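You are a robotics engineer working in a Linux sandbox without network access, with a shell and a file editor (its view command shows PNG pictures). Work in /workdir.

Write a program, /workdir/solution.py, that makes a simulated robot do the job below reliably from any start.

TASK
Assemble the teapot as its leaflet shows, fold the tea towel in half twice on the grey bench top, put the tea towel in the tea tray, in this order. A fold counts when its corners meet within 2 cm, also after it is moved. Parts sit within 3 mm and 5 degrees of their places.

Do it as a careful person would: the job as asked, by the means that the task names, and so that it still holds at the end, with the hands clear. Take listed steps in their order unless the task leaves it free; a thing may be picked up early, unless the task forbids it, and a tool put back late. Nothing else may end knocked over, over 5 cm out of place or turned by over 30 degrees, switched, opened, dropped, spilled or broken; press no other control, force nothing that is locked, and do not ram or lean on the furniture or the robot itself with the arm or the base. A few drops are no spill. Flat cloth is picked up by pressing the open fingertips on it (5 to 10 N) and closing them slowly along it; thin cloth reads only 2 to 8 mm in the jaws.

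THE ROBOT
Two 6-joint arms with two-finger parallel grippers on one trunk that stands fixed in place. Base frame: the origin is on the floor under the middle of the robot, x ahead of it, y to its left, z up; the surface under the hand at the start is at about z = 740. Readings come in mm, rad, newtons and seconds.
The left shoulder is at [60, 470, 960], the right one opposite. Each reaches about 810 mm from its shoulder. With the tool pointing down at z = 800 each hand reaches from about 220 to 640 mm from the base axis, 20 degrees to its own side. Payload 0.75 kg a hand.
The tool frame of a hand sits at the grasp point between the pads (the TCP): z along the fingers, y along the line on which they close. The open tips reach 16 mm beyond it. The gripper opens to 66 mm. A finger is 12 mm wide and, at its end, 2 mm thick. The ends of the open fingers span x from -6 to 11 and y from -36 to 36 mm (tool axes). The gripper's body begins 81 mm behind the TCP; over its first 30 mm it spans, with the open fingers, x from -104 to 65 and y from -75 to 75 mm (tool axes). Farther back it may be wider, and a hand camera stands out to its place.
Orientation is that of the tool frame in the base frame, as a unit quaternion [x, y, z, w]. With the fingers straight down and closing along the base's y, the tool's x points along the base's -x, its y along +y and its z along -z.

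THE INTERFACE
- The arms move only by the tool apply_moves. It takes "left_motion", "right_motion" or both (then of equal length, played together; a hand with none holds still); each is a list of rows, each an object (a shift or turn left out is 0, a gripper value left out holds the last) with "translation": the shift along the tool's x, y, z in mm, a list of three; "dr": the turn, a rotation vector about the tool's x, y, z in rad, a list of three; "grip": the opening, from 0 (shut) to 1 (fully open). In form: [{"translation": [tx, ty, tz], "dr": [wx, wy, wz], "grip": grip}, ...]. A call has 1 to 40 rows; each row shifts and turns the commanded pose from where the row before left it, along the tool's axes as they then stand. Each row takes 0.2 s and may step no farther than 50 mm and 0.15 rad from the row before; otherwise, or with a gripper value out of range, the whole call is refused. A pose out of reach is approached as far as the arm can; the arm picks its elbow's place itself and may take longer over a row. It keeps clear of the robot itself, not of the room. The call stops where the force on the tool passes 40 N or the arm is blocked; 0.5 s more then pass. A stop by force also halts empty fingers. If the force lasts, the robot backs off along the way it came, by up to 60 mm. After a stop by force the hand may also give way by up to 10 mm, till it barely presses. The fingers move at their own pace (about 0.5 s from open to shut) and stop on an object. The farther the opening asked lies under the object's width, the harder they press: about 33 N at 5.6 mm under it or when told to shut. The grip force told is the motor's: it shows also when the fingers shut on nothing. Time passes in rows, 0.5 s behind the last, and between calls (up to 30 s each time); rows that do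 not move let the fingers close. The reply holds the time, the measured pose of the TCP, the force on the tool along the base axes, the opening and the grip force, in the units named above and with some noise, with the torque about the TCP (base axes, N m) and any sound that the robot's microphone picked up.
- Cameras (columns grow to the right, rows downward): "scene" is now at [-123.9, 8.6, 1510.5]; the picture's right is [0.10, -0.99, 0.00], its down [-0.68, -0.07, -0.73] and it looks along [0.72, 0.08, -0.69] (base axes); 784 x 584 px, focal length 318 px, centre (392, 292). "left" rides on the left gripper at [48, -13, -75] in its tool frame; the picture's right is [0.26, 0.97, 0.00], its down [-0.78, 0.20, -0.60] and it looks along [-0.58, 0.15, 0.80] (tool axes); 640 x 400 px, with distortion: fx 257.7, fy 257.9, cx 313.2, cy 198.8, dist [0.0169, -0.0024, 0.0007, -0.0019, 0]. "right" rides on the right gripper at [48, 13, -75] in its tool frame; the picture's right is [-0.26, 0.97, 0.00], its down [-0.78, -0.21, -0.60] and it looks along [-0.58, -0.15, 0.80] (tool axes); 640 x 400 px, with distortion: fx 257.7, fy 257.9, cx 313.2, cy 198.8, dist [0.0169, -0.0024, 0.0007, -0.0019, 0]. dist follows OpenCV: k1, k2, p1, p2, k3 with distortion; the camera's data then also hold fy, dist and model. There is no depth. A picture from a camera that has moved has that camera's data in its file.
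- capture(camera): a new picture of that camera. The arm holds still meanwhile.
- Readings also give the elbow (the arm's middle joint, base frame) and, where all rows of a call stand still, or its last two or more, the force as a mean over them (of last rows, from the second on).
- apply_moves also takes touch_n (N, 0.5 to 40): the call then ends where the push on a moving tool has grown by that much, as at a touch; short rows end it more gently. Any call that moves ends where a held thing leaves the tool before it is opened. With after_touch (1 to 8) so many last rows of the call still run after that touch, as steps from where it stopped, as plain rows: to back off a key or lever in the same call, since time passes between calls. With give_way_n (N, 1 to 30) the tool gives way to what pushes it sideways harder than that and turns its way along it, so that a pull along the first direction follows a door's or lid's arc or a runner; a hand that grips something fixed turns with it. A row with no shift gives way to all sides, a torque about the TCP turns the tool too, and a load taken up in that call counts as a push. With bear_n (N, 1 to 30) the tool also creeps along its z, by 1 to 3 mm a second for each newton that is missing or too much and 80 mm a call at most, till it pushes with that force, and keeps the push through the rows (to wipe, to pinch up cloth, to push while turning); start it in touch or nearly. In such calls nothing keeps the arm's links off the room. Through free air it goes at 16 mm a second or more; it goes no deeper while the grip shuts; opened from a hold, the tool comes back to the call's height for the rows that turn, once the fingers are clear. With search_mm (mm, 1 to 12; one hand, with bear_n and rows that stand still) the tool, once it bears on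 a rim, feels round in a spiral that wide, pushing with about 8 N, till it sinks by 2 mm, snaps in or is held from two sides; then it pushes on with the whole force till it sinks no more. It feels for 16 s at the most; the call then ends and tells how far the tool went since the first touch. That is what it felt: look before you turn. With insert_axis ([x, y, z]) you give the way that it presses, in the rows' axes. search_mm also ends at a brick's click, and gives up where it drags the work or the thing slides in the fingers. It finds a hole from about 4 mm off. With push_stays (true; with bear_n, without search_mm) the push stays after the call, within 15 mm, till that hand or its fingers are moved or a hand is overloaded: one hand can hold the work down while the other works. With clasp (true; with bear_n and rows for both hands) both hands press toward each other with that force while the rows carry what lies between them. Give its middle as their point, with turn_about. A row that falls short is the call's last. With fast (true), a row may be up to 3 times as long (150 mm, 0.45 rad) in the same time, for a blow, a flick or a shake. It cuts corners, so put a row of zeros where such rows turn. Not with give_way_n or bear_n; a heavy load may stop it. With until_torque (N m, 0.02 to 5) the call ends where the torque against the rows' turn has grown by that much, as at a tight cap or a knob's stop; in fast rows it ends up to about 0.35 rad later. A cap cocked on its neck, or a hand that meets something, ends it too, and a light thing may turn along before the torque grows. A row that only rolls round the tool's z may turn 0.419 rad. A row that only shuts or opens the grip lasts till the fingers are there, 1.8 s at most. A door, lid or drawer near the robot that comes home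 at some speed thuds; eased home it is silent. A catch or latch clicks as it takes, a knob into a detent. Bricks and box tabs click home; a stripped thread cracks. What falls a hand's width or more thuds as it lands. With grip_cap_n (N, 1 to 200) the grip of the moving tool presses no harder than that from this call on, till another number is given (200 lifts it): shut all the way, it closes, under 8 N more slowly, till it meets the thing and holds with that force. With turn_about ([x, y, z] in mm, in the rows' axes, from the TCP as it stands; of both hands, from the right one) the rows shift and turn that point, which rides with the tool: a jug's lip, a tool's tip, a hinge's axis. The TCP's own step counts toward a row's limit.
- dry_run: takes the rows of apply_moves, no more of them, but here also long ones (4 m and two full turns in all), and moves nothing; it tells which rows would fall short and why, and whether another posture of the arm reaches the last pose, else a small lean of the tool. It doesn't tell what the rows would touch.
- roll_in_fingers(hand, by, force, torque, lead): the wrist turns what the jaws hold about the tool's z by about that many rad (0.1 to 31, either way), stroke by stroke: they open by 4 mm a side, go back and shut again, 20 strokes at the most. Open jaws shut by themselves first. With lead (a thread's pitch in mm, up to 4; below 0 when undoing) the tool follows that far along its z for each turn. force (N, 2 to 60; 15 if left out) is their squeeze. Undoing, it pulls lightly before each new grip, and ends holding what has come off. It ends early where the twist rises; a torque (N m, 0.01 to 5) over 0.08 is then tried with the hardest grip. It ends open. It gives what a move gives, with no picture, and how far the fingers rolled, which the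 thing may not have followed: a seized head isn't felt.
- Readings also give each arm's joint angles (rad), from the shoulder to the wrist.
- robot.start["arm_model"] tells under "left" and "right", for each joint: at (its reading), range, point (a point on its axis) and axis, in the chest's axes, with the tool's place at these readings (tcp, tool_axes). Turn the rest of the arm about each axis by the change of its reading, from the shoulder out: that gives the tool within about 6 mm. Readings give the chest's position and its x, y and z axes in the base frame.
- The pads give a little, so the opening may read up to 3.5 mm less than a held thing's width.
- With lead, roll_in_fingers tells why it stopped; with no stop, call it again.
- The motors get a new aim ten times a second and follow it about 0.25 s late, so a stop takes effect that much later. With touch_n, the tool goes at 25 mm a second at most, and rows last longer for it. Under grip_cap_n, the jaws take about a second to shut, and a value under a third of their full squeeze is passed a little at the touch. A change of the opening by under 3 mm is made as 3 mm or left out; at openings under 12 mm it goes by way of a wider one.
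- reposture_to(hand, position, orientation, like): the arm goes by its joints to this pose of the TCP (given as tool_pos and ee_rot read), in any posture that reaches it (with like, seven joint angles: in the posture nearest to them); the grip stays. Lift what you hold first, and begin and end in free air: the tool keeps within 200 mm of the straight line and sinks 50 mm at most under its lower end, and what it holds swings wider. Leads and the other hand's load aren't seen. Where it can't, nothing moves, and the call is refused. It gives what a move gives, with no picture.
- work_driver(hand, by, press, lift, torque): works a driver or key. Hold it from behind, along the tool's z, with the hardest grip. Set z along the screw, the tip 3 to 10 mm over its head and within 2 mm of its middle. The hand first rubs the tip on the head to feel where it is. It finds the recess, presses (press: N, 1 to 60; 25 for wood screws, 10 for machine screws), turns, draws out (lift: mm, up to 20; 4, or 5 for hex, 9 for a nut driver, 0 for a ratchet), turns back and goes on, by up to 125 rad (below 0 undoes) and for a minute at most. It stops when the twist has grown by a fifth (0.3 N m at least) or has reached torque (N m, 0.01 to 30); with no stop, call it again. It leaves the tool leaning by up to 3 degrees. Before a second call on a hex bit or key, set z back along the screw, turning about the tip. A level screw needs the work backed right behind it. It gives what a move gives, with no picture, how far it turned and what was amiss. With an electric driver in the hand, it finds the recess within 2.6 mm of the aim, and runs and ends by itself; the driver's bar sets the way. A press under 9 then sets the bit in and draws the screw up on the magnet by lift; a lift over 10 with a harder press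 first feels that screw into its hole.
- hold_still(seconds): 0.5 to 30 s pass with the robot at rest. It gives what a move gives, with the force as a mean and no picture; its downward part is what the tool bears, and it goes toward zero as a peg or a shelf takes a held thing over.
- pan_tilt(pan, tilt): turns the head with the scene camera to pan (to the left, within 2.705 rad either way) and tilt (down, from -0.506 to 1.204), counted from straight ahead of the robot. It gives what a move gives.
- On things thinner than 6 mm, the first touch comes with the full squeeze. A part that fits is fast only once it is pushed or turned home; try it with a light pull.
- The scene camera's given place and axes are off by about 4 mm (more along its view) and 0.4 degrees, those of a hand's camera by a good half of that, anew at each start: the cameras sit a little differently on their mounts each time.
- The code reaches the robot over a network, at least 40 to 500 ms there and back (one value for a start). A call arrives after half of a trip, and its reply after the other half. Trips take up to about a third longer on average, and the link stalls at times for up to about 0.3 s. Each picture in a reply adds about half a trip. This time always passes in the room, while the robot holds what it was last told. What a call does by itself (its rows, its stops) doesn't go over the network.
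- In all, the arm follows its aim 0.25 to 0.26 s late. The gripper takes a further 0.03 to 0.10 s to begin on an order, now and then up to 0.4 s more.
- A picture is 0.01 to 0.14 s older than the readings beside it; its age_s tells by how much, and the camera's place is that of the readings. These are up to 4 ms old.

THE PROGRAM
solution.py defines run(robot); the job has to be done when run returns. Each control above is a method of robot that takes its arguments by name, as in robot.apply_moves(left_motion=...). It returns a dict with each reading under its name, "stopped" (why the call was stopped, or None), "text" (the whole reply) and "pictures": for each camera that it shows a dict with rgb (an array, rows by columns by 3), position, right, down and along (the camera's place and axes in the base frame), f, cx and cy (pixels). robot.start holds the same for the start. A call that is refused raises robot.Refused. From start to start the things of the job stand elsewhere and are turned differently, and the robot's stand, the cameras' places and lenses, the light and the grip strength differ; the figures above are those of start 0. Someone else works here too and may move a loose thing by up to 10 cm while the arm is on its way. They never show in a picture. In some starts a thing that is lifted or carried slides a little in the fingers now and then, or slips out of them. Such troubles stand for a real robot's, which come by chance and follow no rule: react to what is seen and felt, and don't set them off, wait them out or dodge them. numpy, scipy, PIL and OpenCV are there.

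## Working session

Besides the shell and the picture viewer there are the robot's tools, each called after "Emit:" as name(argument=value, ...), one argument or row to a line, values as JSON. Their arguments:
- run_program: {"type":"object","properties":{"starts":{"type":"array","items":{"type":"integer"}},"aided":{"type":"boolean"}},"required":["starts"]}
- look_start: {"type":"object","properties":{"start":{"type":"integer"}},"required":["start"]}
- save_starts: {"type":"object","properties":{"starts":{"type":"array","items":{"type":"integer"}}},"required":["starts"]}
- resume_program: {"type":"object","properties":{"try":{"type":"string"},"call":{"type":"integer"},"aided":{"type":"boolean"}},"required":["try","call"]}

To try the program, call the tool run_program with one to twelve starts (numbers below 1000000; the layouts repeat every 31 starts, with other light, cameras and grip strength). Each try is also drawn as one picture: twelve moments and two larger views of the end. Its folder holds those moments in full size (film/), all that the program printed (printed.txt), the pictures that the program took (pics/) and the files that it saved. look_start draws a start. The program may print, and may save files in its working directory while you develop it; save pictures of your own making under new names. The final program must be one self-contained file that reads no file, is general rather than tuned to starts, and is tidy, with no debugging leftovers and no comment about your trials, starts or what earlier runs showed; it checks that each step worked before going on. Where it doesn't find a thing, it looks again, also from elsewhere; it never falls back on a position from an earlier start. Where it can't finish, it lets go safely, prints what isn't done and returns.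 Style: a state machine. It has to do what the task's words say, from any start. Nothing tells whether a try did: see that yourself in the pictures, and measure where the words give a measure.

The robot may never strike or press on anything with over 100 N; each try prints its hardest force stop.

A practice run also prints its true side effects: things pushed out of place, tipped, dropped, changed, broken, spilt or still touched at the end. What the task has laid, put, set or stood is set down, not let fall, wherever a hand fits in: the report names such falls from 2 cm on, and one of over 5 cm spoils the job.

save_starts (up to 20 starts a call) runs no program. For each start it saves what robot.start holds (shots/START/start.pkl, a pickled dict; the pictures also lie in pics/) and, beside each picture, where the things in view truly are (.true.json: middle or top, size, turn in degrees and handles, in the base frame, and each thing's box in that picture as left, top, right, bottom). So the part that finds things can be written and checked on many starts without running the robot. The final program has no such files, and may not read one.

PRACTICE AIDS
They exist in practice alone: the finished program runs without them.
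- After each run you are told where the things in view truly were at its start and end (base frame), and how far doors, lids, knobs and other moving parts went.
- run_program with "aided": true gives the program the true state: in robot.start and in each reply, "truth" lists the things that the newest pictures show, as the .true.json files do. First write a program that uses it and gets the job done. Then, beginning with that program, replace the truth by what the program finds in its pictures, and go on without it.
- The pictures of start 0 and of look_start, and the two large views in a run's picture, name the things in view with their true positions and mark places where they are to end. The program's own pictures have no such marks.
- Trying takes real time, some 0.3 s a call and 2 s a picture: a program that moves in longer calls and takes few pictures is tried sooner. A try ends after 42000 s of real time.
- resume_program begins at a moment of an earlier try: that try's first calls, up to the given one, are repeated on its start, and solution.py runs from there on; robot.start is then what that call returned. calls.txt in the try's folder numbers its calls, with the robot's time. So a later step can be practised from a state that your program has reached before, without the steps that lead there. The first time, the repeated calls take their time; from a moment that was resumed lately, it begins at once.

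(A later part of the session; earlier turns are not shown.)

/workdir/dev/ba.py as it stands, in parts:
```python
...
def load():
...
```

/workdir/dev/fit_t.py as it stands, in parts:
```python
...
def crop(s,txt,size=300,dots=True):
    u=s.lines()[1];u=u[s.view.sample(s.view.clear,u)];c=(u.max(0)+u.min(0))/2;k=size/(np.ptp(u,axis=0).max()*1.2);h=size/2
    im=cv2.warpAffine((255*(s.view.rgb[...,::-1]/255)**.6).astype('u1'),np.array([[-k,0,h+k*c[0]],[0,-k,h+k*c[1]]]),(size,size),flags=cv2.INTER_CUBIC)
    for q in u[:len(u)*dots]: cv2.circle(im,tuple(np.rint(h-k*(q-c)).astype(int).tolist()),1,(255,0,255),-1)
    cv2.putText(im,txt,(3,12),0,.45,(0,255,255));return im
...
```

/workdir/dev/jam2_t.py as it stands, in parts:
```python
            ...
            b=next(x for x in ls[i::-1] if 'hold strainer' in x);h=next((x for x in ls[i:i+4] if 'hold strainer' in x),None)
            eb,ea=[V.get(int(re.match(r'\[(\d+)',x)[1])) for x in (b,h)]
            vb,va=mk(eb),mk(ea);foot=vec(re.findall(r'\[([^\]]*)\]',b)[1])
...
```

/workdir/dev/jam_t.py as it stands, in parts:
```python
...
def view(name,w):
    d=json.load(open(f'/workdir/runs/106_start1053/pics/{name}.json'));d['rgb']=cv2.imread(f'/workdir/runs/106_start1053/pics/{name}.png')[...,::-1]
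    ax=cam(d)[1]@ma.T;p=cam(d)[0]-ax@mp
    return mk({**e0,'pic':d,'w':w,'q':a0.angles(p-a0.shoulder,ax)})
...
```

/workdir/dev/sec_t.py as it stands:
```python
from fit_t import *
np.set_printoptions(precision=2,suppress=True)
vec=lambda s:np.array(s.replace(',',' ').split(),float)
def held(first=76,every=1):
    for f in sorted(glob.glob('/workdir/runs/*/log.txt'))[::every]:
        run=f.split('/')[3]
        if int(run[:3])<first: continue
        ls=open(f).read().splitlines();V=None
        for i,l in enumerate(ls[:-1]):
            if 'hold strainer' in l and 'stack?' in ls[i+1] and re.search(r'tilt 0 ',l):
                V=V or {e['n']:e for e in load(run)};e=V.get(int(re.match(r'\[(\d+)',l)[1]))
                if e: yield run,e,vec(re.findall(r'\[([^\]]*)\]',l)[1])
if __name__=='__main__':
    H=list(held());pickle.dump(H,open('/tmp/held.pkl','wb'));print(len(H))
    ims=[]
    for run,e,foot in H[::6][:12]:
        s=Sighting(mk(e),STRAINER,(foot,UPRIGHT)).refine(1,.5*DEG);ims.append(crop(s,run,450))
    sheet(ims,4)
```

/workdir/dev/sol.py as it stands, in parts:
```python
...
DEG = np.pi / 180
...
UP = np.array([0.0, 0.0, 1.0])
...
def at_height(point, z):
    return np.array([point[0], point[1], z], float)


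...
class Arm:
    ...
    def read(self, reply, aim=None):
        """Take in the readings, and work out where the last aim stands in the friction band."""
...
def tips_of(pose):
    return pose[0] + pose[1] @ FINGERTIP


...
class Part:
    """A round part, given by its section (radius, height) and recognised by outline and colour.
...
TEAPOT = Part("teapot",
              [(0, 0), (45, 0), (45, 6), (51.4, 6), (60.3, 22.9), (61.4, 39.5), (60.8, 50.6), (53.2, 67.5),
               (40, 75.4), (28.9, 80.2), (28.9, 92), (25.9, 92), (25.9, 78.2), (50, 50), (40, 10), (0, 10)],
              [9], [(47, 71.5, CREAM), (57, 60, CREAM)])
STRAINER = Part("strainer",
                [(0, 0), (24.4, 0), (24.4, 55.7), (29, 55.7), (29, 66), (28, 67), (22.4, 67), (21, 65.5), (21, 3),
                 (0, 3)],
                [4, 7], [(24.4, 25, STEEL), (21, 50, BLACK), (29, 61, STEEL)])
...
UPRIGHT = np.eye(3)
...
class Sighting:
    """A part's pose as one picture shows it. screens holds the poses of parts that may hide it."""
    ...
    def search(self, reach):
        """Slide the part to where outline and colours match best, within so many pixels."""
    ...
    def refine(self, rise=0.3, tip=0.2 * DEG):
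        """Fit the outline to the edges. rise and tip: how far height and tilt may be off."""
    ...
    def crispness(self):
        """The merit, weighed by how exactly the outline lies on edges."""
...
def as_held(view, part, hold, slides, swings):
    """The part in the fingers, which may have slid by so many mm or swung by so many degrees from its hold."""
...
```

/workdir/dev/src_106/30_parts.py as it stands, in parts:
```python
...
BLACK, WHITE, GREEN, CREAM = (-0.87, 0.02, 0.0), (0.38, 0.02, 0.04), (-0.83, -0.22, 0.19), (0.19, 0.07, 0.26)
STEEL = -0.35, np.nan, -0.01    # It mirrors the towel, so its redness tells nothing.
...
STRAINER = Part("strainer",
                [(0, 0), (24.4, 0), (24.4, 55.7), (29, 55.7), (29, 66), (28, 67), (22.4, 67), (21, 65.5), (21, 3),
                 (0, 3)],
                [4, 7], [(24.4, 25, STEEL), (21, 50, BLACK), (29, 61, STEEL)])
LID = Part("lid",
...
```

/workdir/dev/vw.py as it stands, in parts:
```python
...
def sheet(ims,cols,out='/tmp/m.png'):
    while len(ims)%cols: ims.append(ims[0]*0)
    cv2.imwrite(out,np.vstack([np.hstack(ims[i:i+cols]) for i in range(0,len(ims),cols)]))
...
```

View /tmp/m.png

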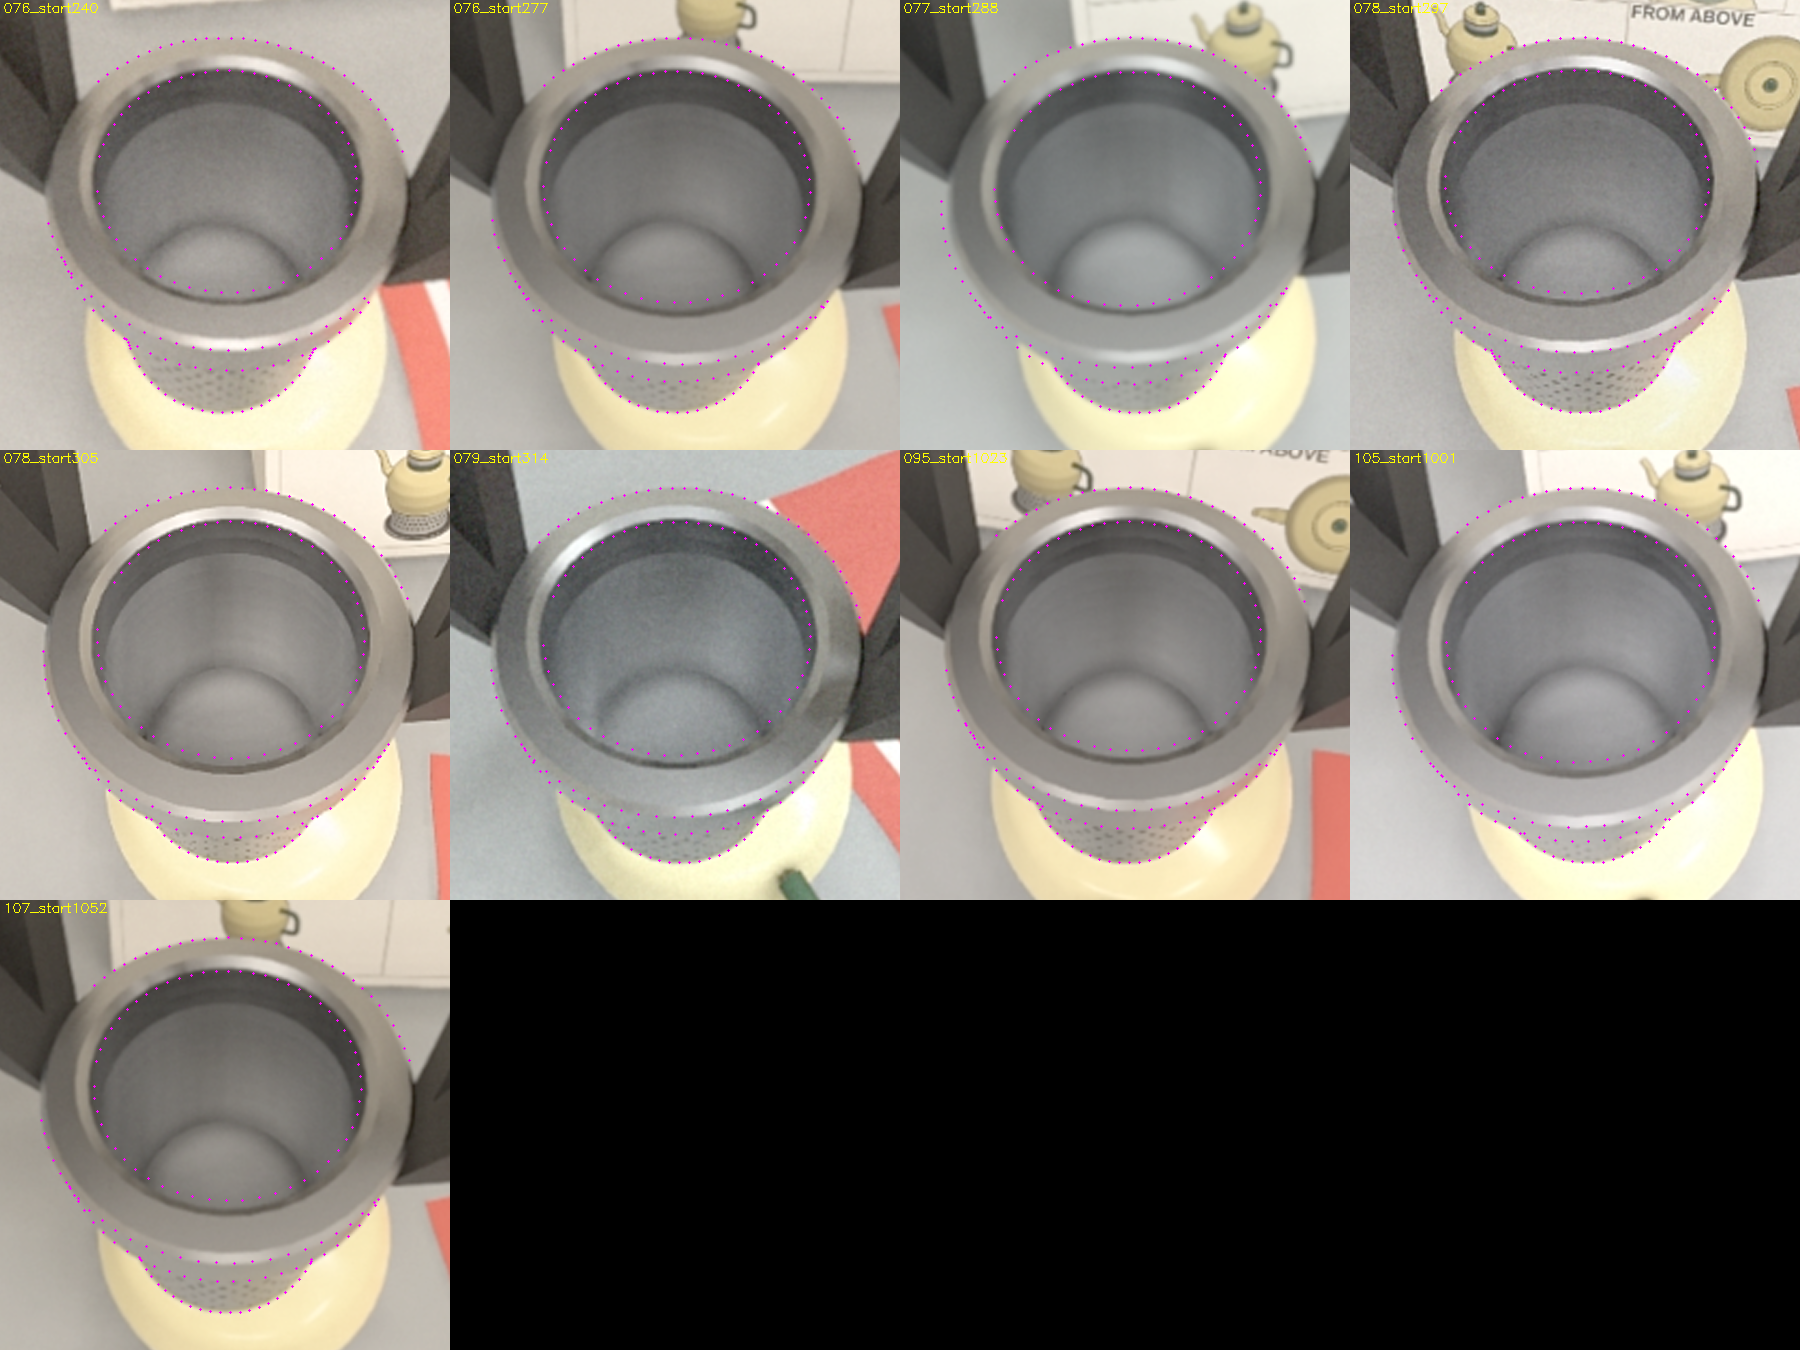

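```bash
cd /workdir/dev && nproc && cat > sec2_t.py <<'E'
from sec_t import *
from multiprocessing import Pool
cv2.setNumThreads(1)
H=pickle.load(open('/tmp/held.pkl','rb'));print(H[0][1]['truth']['strainer'])
W=[(mk(e),foot) for _,e,foot in H[::2]]
def part(p):
    rb,zc,R,zo,ri,zi,ch=p
    return Part('strainer',[(0,0),(rb,0),(rb,zc),(R,zc),(R,zo),(R-(67-zo),67),(ri+ch,67),(ri,zi),(ri,3),(0,3)],[4,7],STRAINER.patches)
def score(p):
    P=part(p);out=[]
    for v,foot in W:
        s=Sighting(v,P,(foot,UPRIGHT)).search(3).refine(1,.5*DEG).refine(1,.5*DEG);out.append((s.crispness(),s.merit,*((s.foot-foot)@v.tool[1]),*((s.axes[:,2]-UP)@v.tool[1]/DEG)[:2]))
    return np.mean(out,0)
if __name__=='__main__':
    print(score([24.4,55.7,29,66,21,65.5,1.4]))
    p=np.array([24.4,55.7,29,65.5,22,65.5,1.5])
    with Pool() as pool:
        for st in (.5,.3,.15):
            for k in (4,5,3,1,0):
                C=[p+np.eye(7)[k]*st*d*(2 if k==1 else 1) for d in (-2,-1,0,1,2)];S=pool.map(score,C);b=int(np.argmax([s[0] for s in S]));p=C[b];print(p,S[b],[round(s[0],3).item() for s in S],flush=True)
E
time OMP_NUM_THREADS=1 python sec2_t.py
```

```text
2
{'name': 'tea strainer', 'centre': [395.0, 322.0, 960.0], 'size': [58.0, 58.0, 67.0], 'yaw': 14.0, 'tilt': 0, 'foot_top_z': [926.0, 994.0]}
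[ 0.3   0.62  0.06  0.04 -0.11 -0.03 -0.08]
[24.4 55.7 29.  65.5 22.  65.5  1.5] [ 0.48  0.76  0.05  0.03 -0.09 -0.06 -0.06] [0.312, 0.412, 0.484, 0.284, 0.294]
[24.4 55.7 29.  65.5 22.  65.   1.5] [ 0.55  0.76  0.08  0.02 -0.39 -0.09 -0.07] [0.473, 0.548, 0.484, 0.401, 0.335]
[24.4 55.7 29.  65.5 22.  65.   1.5] [ 0.55  0.76  0.08  0.02 -0.39 -0.09 -0.07] [0.404, 0.477, 0.548, 0.482, 0.386]
[24.4 54.7 29.  65.5 22.  65.   1.5] [ 0.56  0.76  0.06  0.03 -0.37 -0.09 -0.07] [0.553, 0.563, 0.548, 0.526, 0.508]
[24.4 54.7 29.  65.5 22.  65.   1.5] [ 0.56  0.76  0.06  0.03 -0.37 -0.09 -0.07] [0.456, 0.511, 0.563, 0.533, 0.458]
[24.4 54.7 29.  65.5 22.  65.   1.5] [ 0.56  0.76  0.06  0.03 -0.37 -0.09 -0.07] [0.341, 0.443, 0.563, 0.413, 0.343]
[24.4 54.7 29.  65.5 22.  65.   1.5] [ 0.56  0.76  0.06  0.03 -0.37 -0.09 -0.07] [0.465, 0.536, 0.563, 0.53, 0.475]
[24.4 54.7 29.  65.5 22.  65.   1.5] [ 0.56  0.76  0.06  0.03 -0.37 -0.09 -0.07] [0.481, 0.53, 0.563, 0.537, 0.468]
[24.4 54.7 29.  65.5 22.  65.   1.5] [ 0.56  0.76  0.06  0.03 -0.37 -0.09 -0.07] [0.551, 0.56, 0.563, 0.557, 0.543]
[24.4 54.7 29.  65.5 22.  65.   1.5] [ 0.56  0.76  0.06  0.03 -0.37 -0.09 -0.07] [0.496, 0.538, 0.563, 0.557, 0.519]
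[24.4 54.7 29.  65.5 22.  65.   1.5] [ 0.56  0.76  0.06  0.03 -0.37 -0.09 -0.07] [0.443, 0.535, 0.563, 0.49, 0.413]
[24.4 54.7 29.  65.5 22.  65.   1.5] [ 0.56  0.76  0.06  0.03 -0.37 -0.09 -0.07] [0.536, 0.558, 0.563, 0.553, 0.53]
[24.4 54.7 29.  65.5 22.  65.   1.5] [ 0.56  0.76  0.06  0.03 -0.37 -0.09 -0.07] [0.53, 0.552, 0.563, 0.558, 0.537]
[24.4 54.7 29.  65.5 22.  65.   1.5] [ 0.56  0.76  0.06  0.03 -0.37 -0.09 -0.07] [0.56, 0.562, 0.563, 0.562, 0.557]
[24.55 54.7  29.   65.5  22.   65.    1.5 ] [ 0.57  0.76 -0.06  0.07 -0.32  0.   -0.1 ] [0.538, 0.556, 0.563, 0.565, 0.557]
real	0m54.858s
user	1m29.865s
sys	0m0.326s
```

```bash
cd /workdir && python - <<'E'
s=open('src/30_parts.py').read()
a="""                [(0, 0), (24.4, 0), (24.4, 55.7), (29, 55.7), (29, 66), (28, 67), (22.4, 67), (21, 65.5), (21, 3),
                 (0, 3)],
                [4, 7], [(24.4, 25, STEEL), (21, 50, BLACK), (29, 61, STEEL)])"""
b="""                [(0, 0), (24.5, 0), (24.5, 55), (29, 55), (29, 65.9), (27.9, 67), (23.5, 67), (22, 65.4), (22, 3),
                 (0, 3)],
                [4, 7], [(24.5, 25, STEEL), (21.5, 50, BLACK), (29, 61, STEEL)])"""
assert a in s
open('src/30_parts.py','w').write(s.replace(a,b))
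E
python build.py lib; cd dev; sed -i "s/eb,ea=\[V.get/if not h: continue\n            eb,ea=[V.get/" jam2_t.py; python jam2_t.py; python jam_t.py | tail -4; python /tmp/ins.py | head -18
```

```text
0.24912749144996027
0 [11, 11, 14, 12, 14, 12, 16, 22, 29, 22, 13, 10, 9]
4 [10, 10, 11, 11, 13, 11, 16, 11, 28, 20, 9, 12, 8]
7 [14, 11, 9, 17, 15, 11, 16, 15, 28, 19, 9, 12, 8]
10 [10, 16, 17, 18, 17, 13, 16, 20, 27, 16, 10, 10, 9]
13 [14, 11, 17, 19, 17, 17, 16, 18, 25, 18, 10, 8, 9]
078_start301 0 2
   0 [12, 14, 20, 19, 25, 53, 37, 24, 14, 10, 7, 11, 6]
   7 [9, 10, 16, 24, 30, 54, 37, 23, 12, 9, 7, 8, 5]
077_start291 0 6
   0 [18, 23, 32, 31, 38, 23, 13, 13, 9, 10, 6, 6, 6]
   7 [21, 28, 36, 34, 40, 27, 13, 12, 8, 10, 8, 8, 8]
077_start291 9 11
   0 [10, 11, 13, 14, 16, 14, 19, 18, 21, 20, 15, 13, 8]
   7 [14, 16, 16, 18, 18, 20, 19, 18, 18, 15, 11, 15, 15]
068_start234 0 3
   0 [12, 10, 16, 13, 26, 50, 24, 12, 10, 8, 8, 7, 10]
   7 [15, 15, 12, 16, 25, 53, 24, 11, 8, 7, 7, 9, 7]
095_start334 0 2
   0 [13, 9, 8, 21, 25, 44, 40, 26, 16, 11, 10, 8, 7]
   7 [15, 16, 17, 21, 27, 44, 40, 26, 14, 9, 6, 8, 6]
105_start1007 1 2
   0 [16, 18, 19, 19, 19, 22, 11, 13, 16, 12, 10, 8, 11]
   7 [11, 13, 15, 16, 20, 22, 11, 15, 13, 12, 8, 5, 6]
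105_start1007 0 0
   0 [16, 13, 13, 9, 19, 27, 48, 27, 14, 11, 10, 9, 6]
   7 [9, 13, 12, 12, 20, 27, 48, 27, 16, 9, 7, 8, 5]
076_start258 1 2
   0 [13, 14, 11, 9, 10, 18, 32, 44, 26, 15, 13, 12, 11]
   7 [16, 16, 15, 12, 13, 18, 32, 46, 27, 13, 9, 7, 7]
076_start277 0 0
   0 [16, 14, 9, 10, 21, 28, 54, 28, 17, 10, 11, 12, 5]
   7 [8, 17, 16, 19, 25, 27, 54, 28, 15, 10, 8, 9, 6]
107_start1053 0 1
   0 [13, 13, 13, 25, 29, 41, 51, 25, 14, 10, 10, 10, 9]
   7 [19, 19, 17, 25, 27, 41, 51, 23, 12, 8, 7, 7, 6]
078_start296 0 1
   0 [10, 7, 9, 10, 11, 17, 42, 29, 18, 7, 8, 7, 7]
   7 [9, 6, 5, 6, 9, 17, 42, 27, 18, 7, 6, 5, 6]
6.835320840259715 0.6395191574185131
seated 0.3444298677904103 0.09217219266578176 [-1.   1.2 -0. ]
[[0.16, 0.48, 20.0, 6.0], [0.15, 0.45, 20.0, 7.0], [0.12, 0.37, 10.0, 7.0], [0.12, 0.44, 10.0, 6.0], [0.12, 0.43, 20.0, 5.0], [0.11, 0.41, 10.0, 5.0], [0.11, 0.37, 10.0, 4.0], [0.09, 0.35, 20.0, 8.0]]
0.5841859088218989 [-7.1  1.1 46.6] 19.542039782195697 -18.8091951555891
0.23 0.52 6 True 6.7 [ 1.9 -0.5] [-1.2  0.8 -0.2] 0 077_start291
0.6 0.35 3 True 6.5 [1.2 0.8] [-0.7  0.  -0.2] 10 068_start234
0.63 0.45 2 False 0.7 [-0.9 -0. ] [ 0.2 -0.1  0.2] -1 076_start258
0.64 0.24 11 True 2.7 [5.6 1.3] [-0.6 -0.2 -0.3] -15 077_start291
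0.65 0.51 2 True 2.8 [ 1.8 -0.8] [ 0.1 -0.  -0.2] 0 078_start301
0.77 0.46 2 False -1.6 [2.1 0.5] [ 0.1  0.  -0.2] 0 095_start334
0.86 0.55 1 True 4.8 [0.7 1.7] [-0.2  0.  -0.2] 0 107_start1053
0.92 0.12 2 False 0.4 [ 1.  -0.2] [ 1.4 -1.2  0.1] 0 105_start1007
0.94 0.57 0 False 0.4 [1.3 0.3] [-0.1  0.   0.1] 0 079_start308
0.95 0.55 0 False 0.9 [ 0.  -0.1] [ 0.3 -0.1  0. ] 0 078_start294
0.95 0.51 0 False -3.2 [1.3 0.4] [-0.2  0.1  0.1] 0 105_start308
0.97 0.53 1 False -2.2 [-1.   0.7] [ 0.2 -0.1  0.1] 0 077_start280
0.98 0.57 1 True 3.0 [1.3 0.1] [-0.1  0.  -0.1] 0 076_start267
0.98 0.52 0 False -2.6 [0.4 0.9] [-0.   0.1  0.1] 0 076_start277
0.98 0.47 0 False 1.4 [0.4 0.7] [-0.1  0.   0.1] 0 077_start288
0.99 0.46 0 True 2.0 [1.  0.8] [-0.2  0.   0. ] 1 079_start321
79
[0.4 0.1] [0.9 0.6]
```

```bash
cd /workdir/dev && cat > jam4_t.py <<'E'
from jam_t import *
v=mk(e0);hold=((np.array([453.1,320.4,tips_of(v.tool)[2]-53])-v.tool[0])@v.tool[1],v.tool[1].T)
for n in ('297_left','299_left','301_left','309_left'):
    v=view(n,56.6);s=as_held(v,STRAINER,hold,(2.5,5,8),(-6,6,-13,13));hold=(s.foot-v.tool[0])@v.tool[1],v.tool[1].T@s.axes
    t=Sighting(v,TEAPOT,(np.array([453,321,785.]),UPRIGHT),{STRAINER:(s.foot,s.axes)}).search(20).refine()
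    print(n,s.foot,round(s.tilt/DEG,1),round(s.crispness(),2),t.foot,round(t.merit,2))
v=view('280_left',66);t=Sighting(v,TEAPOT,(np.array([453,321,785.]),UPRIGHT)).search(20).refine();print(t.foot,t.merit)
H=pickle.load(open('/tmp/held.pkl','rb'));D=[]
for run,e,foot in H:
    v=mk(e);s=Sighting(v,STRAINER,(foot,UPRIGHT)).search(3).refine(.6,.5*DEG);T=e['truth']
    t=Sighting(v,TEAPOT,(at_height(T['teapot']['centre'],785),UPRIGHT),{STRAINER:(s.foot,s.axes)}).search(20).refine()
    D.append([*((s.foot-T['strainer']['centre'])*[1,1,0]@v.tool[1])[:2],*((t.foot-T['teapot']['centre'])*[1,1,0]@v.tool[1])[:2]])
D=np.array(D);np.set_printoptions(precision=2);print(D.mean(0),D.std(0),(D[:,2:]-D[:,:2]).mean(0),(D[:,2:]-D[:,:2]).std(0))
E
python jam4_t.py; cd ..; grep -h -E "lowered .* 48 " runs/{07[6-9],08*,09*,10*}_*/log.txt | sed 's/.*lowered \[//; s/\].*//' | awk '{print $1,$2,$3}' | sort -k3 -n -r | head -20
```

```text
297_left [600.2 354.2 752.9] 0.5 0.47 [456.3 319.  785. ] 0.04
299_left [425.6 329.5 932.5] 0.7 0.61 [454.1 319.2 785. ] 0.79
301_left [449.1 320.8 897.9] 0.9 0.57 [454.  319.4 785. ] 0.93
309_left [445.6 322.9 874.7] 6.8 0.33 [449.2 321.1 785. ] 0.83
[455.1 319.3 785. ] 0.8474236606265343
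[-0.12  0.33  0.79  0.68] [0.9  0.82 0.89 0.74] [0.9  0.34] [0.44 0.53]
2.7 -0. 6.7
1.6 -0.8 5.
1.2 -0.2 4.8
0.6 -0.9 4.7
0.7 0. 4.4
0.8 -0.4 3.
1.5 -0.4 2.8
0.8 -0.2 2.8
2.5 -0.8 2.7
-0. -1. 2.7
0.7 -0.3 2.3
-0.4 -0.9 2.3
-0.2 -0.5 2.3
1. 0.3 2.1
0. 0.6 2.1
1.4 -1.1 2.
0.9 -0.9 2.
0.1 -0.1 2.
-0.5 -0.2 2.
0.5 -0.1 1.9
```

```bash
cd /workdir && cat build.py; ls dev src runs/107_start1053; cat dev/dbg*.py 2>/dev/null | head -90
```

```text
import sys,glob
# build.py final | dev [main file]
mode=sys.argv[1];out=[]
files=sorted(glob.glob('src/*.py'))
for f in files:
    s=open(f).read()
    if mode=='final': s=''.join(l for l in s.splitlines(True) if '#DBG' not in l)
    out.append(s.rstrip('\n')+'\n')
    if mode!='final' and f.endswith('00_head.py'): out.append(open('dev/dbg.py').read())
if len(sys.argv)>3:
    import pickle,base64
    out.append('STATES=%r\n'%base64.b64encode(pickle.dumps([pickle.load(open(f,'rb')) for f in sys.argv[3:]])))
if len(sys.argv)>2: out.append(open(sys.argv[2]).read())
open('dev/sol.py' if mode=='lib' else 'solution.py','w').write('\n\n'.join(out))
dev:
a2.py
asm.py
ba.pkl
ba.py
benches.pkl
benches.py
c1.py
c2.py
c3.py
c4.py
c5.py
c6.py
c7.py
c8.py
c9.py
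cal_t.py
cal_u.py
cam.py
cl.py
cloth1.py
clr_t.py
col.py
crop.py
crops.py
d1.py
dbg.py
down.py
down_t.py
ends.py
errfit.py
ev.py
even_t.py
even_t2.py
f1.py
f1s.py
fal.py
final_080.py
final_088.py
final_097.py
final_098.py
final_106.py
fing1.py
fing2.py
fit_t.py
floor_t.py
guard.py
h1.py
hand_t.py
hide_t.py
hold_s.py
hold_t.py
hump.py
hv.py
ins.py
jam2_t.py
jam3_t.py
jam4_t.py
jam_t.py
kin.py
kin2.py
kin3.py
kin4.py
last.sh
lay.py
lean_t.py
lf.py
lg.sh
lib0.py
lib1.py
lint.py
log.txt
m1.py
m2.py
m3.py
m4.py
m5.py
m6.py
m7.py
m8.py
m9.py
mark.py
mark_t.py
mk.sh
mock.py
mont.py
moved_t.py
off.py
opt.py
ov.py
peek.py
pinch_t.py
plan_2.py
plan_3.py
plan_a.py
plan_f.py
plan_t.py
plot.py
prof.py
pv.py
r190.py
reach_t.py
reg.py
rel_t.py
rep.py
sc.py
scan_t.py
scv.py
seat_t.py
sec2_t.py
sec_t.py
see.py
sheet.py
sol.py
src_057
src_059
src_062
src_063
src_077
src_079
src_080
src_097
src_098
src_106
st.py
st2.py
steel_t.py
stiff.py
survey0.py
sv.py
swing_t.py
swing_t2.py
t.sh
t1.png
t1.py
t2.png
t2.py
tip.py
towr.py
tray_t.py
trl.py
tw.py
tw2.py
tw3.py
under_t.py
vw.py
x1.py
x2.py
x3.py
x4.py
x5.py
x6.py
x7.py
zoom.py

runs/107_start1053:
calls.txt
film
film.png
log.txt
pics
printed.txt
s358_scene_see.png
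s375_left_pinched.png
s376_right_pinched.png
s380_left_hanging.png
s381_right_hanging.png
s384_left_laid.png
s385_right_laid.png
s391_scene_see.png
s406_scene_see.png
s424_right_tent.png
s427_right_under.png
s431_left_scooped.png
s432_right_scooped.png
s434_scene_top.png
s435_left_top.png
s436_right_top.png
s438_right_near.png
s443_left_down.png
s444_right_down.png
s447_left_low.png
s448_right_low.png
s451_right_open.png
s453_right_free.png
s457_right_smoothed.png
s461_scene_see.png
s477_scene_see.png
s491_right_pinched.png
s493_right_lifted.png
s495_scene_towing.png
s496_right_towing.png
s498_right_towed.png
s501_right_loose.png
s505_scene_see.png
solution.py
state107.pkl
state125.pkl
state152.pkl
state178.pkl
state205.pkl
state235.pkl
state262.pkl
state296.pkl
state300.pkl
state303.pkl
state327.pkl
state354.pkl
state358.pkl
state387.pkl
state391.pkl
state402.pkl
state406.pkl
state432.pkl
state457.pkl
state461.pkl
state473.pkl
state477.pkl
state501.pkl
state505.pkl
views.pkl

src:
00_head.py
10_arm.py
20_view.py
30_parts.py
40_calib.py
50_bench.py
60_grasp.py
70_worker.py
75_assembly.py
80_cloth.py
82_handwork.py
85_folding.py
90_job.py
import pickle, time
np.set_printoptions(precision=1, suppress=True, linewidth=220)
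_LOG = []
_ST = {"t": 0.0, "n": 0, "truth": {}, "dump": []}


def dbg(*a):
    line = f"[{_ST['n']} {_ST['t']:.0f}] " + " ".join(f"{x:.2f}" if isinstance(x, (float, np.floating)) else str(x) for x in a)
    with open("log.txt", "a") as f:
        f.write(line + "\n")


def dbg_reply(r, rows, options):
    x = [l for l in r["text"].split("\n") if not l.startswith(("t:", "left_", "right_", "chest", "head")) and "joints allow" not in l and "as much as was asked" not in l]
    if x:
        dbg("TEXT", x)


def truth(name):
    return _ST["truth"].get(name)


def dbg_true(name):
    name = name if isinstance(name, str) else name.name.split()[-1]
    t = truth(name)
    if t is None:
        return ""
    if "own_corners" in t:
        c = np.array(t["own_corners"])
        d = lambda i, j: round(float(np.linalg.norm(c[i] - c[j])))
        return f"TRUE {c.astype(int).tolist()} top {t['top_z']} sides {length(np.array(t['corners']) - np.roll(t['corners'], 1, 0)).astype(int)} open {t['lies_open']} d01 {d(0,1)} d23 {d(2,3)} d03 {d(0,3)} d12 {d(1,2)} d02 {d(0,2)} d13 {d(1,3)} " + str({k: v for k, v in t.items() if k not in ('name', 'corners', 'own_corners', 'top_z', 'lies_open', 'centre')})
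    return f"TRUE {t.get('centre', t.get('top'))} z {t.get('foot_top_z')} tilt {t.get('tilt')} yaw {t.get('yaw')}"


class Spy:
    def __init__(self, robot):
        self._r = robot
        self.start = robot.start
        self.Refused = robot.Refused
        self._note(robot.start)

    def _note(self, r):
        if r.get("t") is not None:
            _ST["t"] = r["t"]
        for t in r.get("truth") or []:
            _ST["truth"][t["name"].split()[-1] if t["name"] != "tea tray" else "teatray"] = t

    def __getattr__(self, name):
        def call(**k):
            r = getattr(self._r, name)(**k)
            _ST["n"] += 1
            self._note(r)
            return r
        return call


def dbg_view(pic, arm):
    import sys
    with open("views.pkl", "ab") as f:
        pickle.dump(dict(n=_ST["n"], tag=sys._getframe(2).f_code.co_name, pic=pic, side=arm.side, q=arm.joints, w=arm.opening, offset=arm.offset, shoulder=arm.shoulder, stand=arm.stand, mount=arm.mount, truth=dict(_ST["truth"])), f)
    return View(pic, arm)


def dbg_state(w):
    b = w.bench
    s = dict(arms=[dict(vars(a)) for a in w.arms], scene=w.scene_error, feet={p.name: f for p, f in b.feet.items()}, rest={k: v for k, v in vars(b).items() if k not in ("feet", "fallen")})
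    pickle.dump(s, open(f"state{_ST['n']}.pkl", "wb"))


def dbg_restore(w):
    import base64
    S = pickle.loads(base64.b64decode(STATES))
    s = min(S, key=lambda s: sum(length(a.joints - d["joints"]) for a, d in zip(w.arms, s["arms"])) + abs(s.get("t", _ST["t"]) - _ST["t"]) / 100)
    for a, d in zip(w.arms, s["arms"]):
        vars(a).update({k: d[k] for k in ("offset", "shoulder", "stand", "mount", "slack") if k in d})
    if "scene" in s:
        w.scene_error = s["scene"]
        w.bench.feet = {p: s["feet"][p.name] for p in PARTS}
        vars(w.bench).update(s["rest"])
    return s


def dbg_job(j, state):
    w = j.worker; b = w.bench
    if state.__name__ in ("survey", "check_part", "hand_over", "seat_part", "pick_part", "next_part"): return
    s = dict(arms=[dict(vars(a)) for a in w.arms], scene=w.scene_error, feet={p.name: f for p, f in b.feet.items()}, rest={k: v for k, v in vars(b).items() if k not in ("feet", "fallen")},
             state=state.__name__, built=len(j.assembly.built), towel=j.towel and tuple(j.towel), goal=j.goal and tuple(j.goal), to_do=j.to_do, t=_ST["t"])
    pickle.dump(s, open(f"state{_ST['n']}.pkl", "wb"))
```

```bash
cd /workdir/dev && cat > pot_t.py <<'E'
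from sec_t import *
out=[]
for f in sorted(glob.glob('/workdir/runs/*/log.txt')):
    run=f.split('/')[3]
    if int(run[:3])<76: continue
    ls=open(f).read().splitlines();V=None
    for i,l in enumerate(ls[:-1]):
        tag='seated' if 'SEATED teapot' in l else 'stack' if 'hold strainer' in l and 'stack?' in ls[i+1] else 'above' if 'hold strainer' in l and 'lowered' in ls[i+1] else None
        if tag:
            V=V or {e['n']:e for e in load(run)};e=V.get(int(re.match(r'\[(\d+)',l)[1]))
            if e and e['truth']['teapot']['tilt']==0 and e['truth']['strainer']['tilt']<2: out.append((run,tag,e,vec(re.findall(r'\[([^\]]*)\]',l)[1])))
pickle.dump(out,open('/tmp/pots.pkl','wb'));ims=[]
for want in ('seated','stack','above'):
    D=[]
    for run,tag,e,foot in out:
        if tag!=want: continue
        v=mk(e);T=e['truth'];scr={}
        if tag!='seated': s=Sighting(v,STRAINER,(foot,UPRIGHT)).search(3).refine(.6,.5*DEG);scr={STRAINER:(s.foot,s.axes)}
        t=Sighting(v,TEAPOT,(at_height(T['teapot']['centre'],785),UPRIGHT),scr).search(20).refine()
        d=(t.foot-T['teapot']['centre'])*[1,1,0];d2=d-(s.foot-T['strainer']['centre'])*[1,1,0] if scr else d
        D.append([*d[:2],*(d@v.tool[1])[:2],*d2[:2],*(d2@v.tool[1])[:2],t.crispness(),np.mean([*T['teapot']['foot_top_z'],T['teapot']['centre'][2]])])
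        if len(D) in (3,30): ims.append(crop(t,run+tag,600))
    print(want,len(D),np.mean(D,0),np.std(D,0))
sheet(ims[::2]+ims[1::2],3)
E
python pot_t.py
```

```text
seated 77 [  0.63   0.57   0.56   0.64   0.63   0.57   0.56   0.64   0.59 831.  ] [0.68 0.84 0.83 0.69 0.68 0.84 0.83 0.69 0.04 0.  ]
stack 77 [ -0.56   0.72   0.77   0.51  -0.79   0.6    0.93   0.33   0.62 831.  ] [0.81 0.87 0.87 0.78 0.51 0.49 0.48 0.53 0.07 0.  ]
above 76 [ -0.14   0.57   0.32   0.51  -0.23   0.42   0.33   0.34   0.55 831.  ] [0.78 0.83 0.84 0.76 0.47 0.43 0.48 0.43 0.06 0.  ]
```

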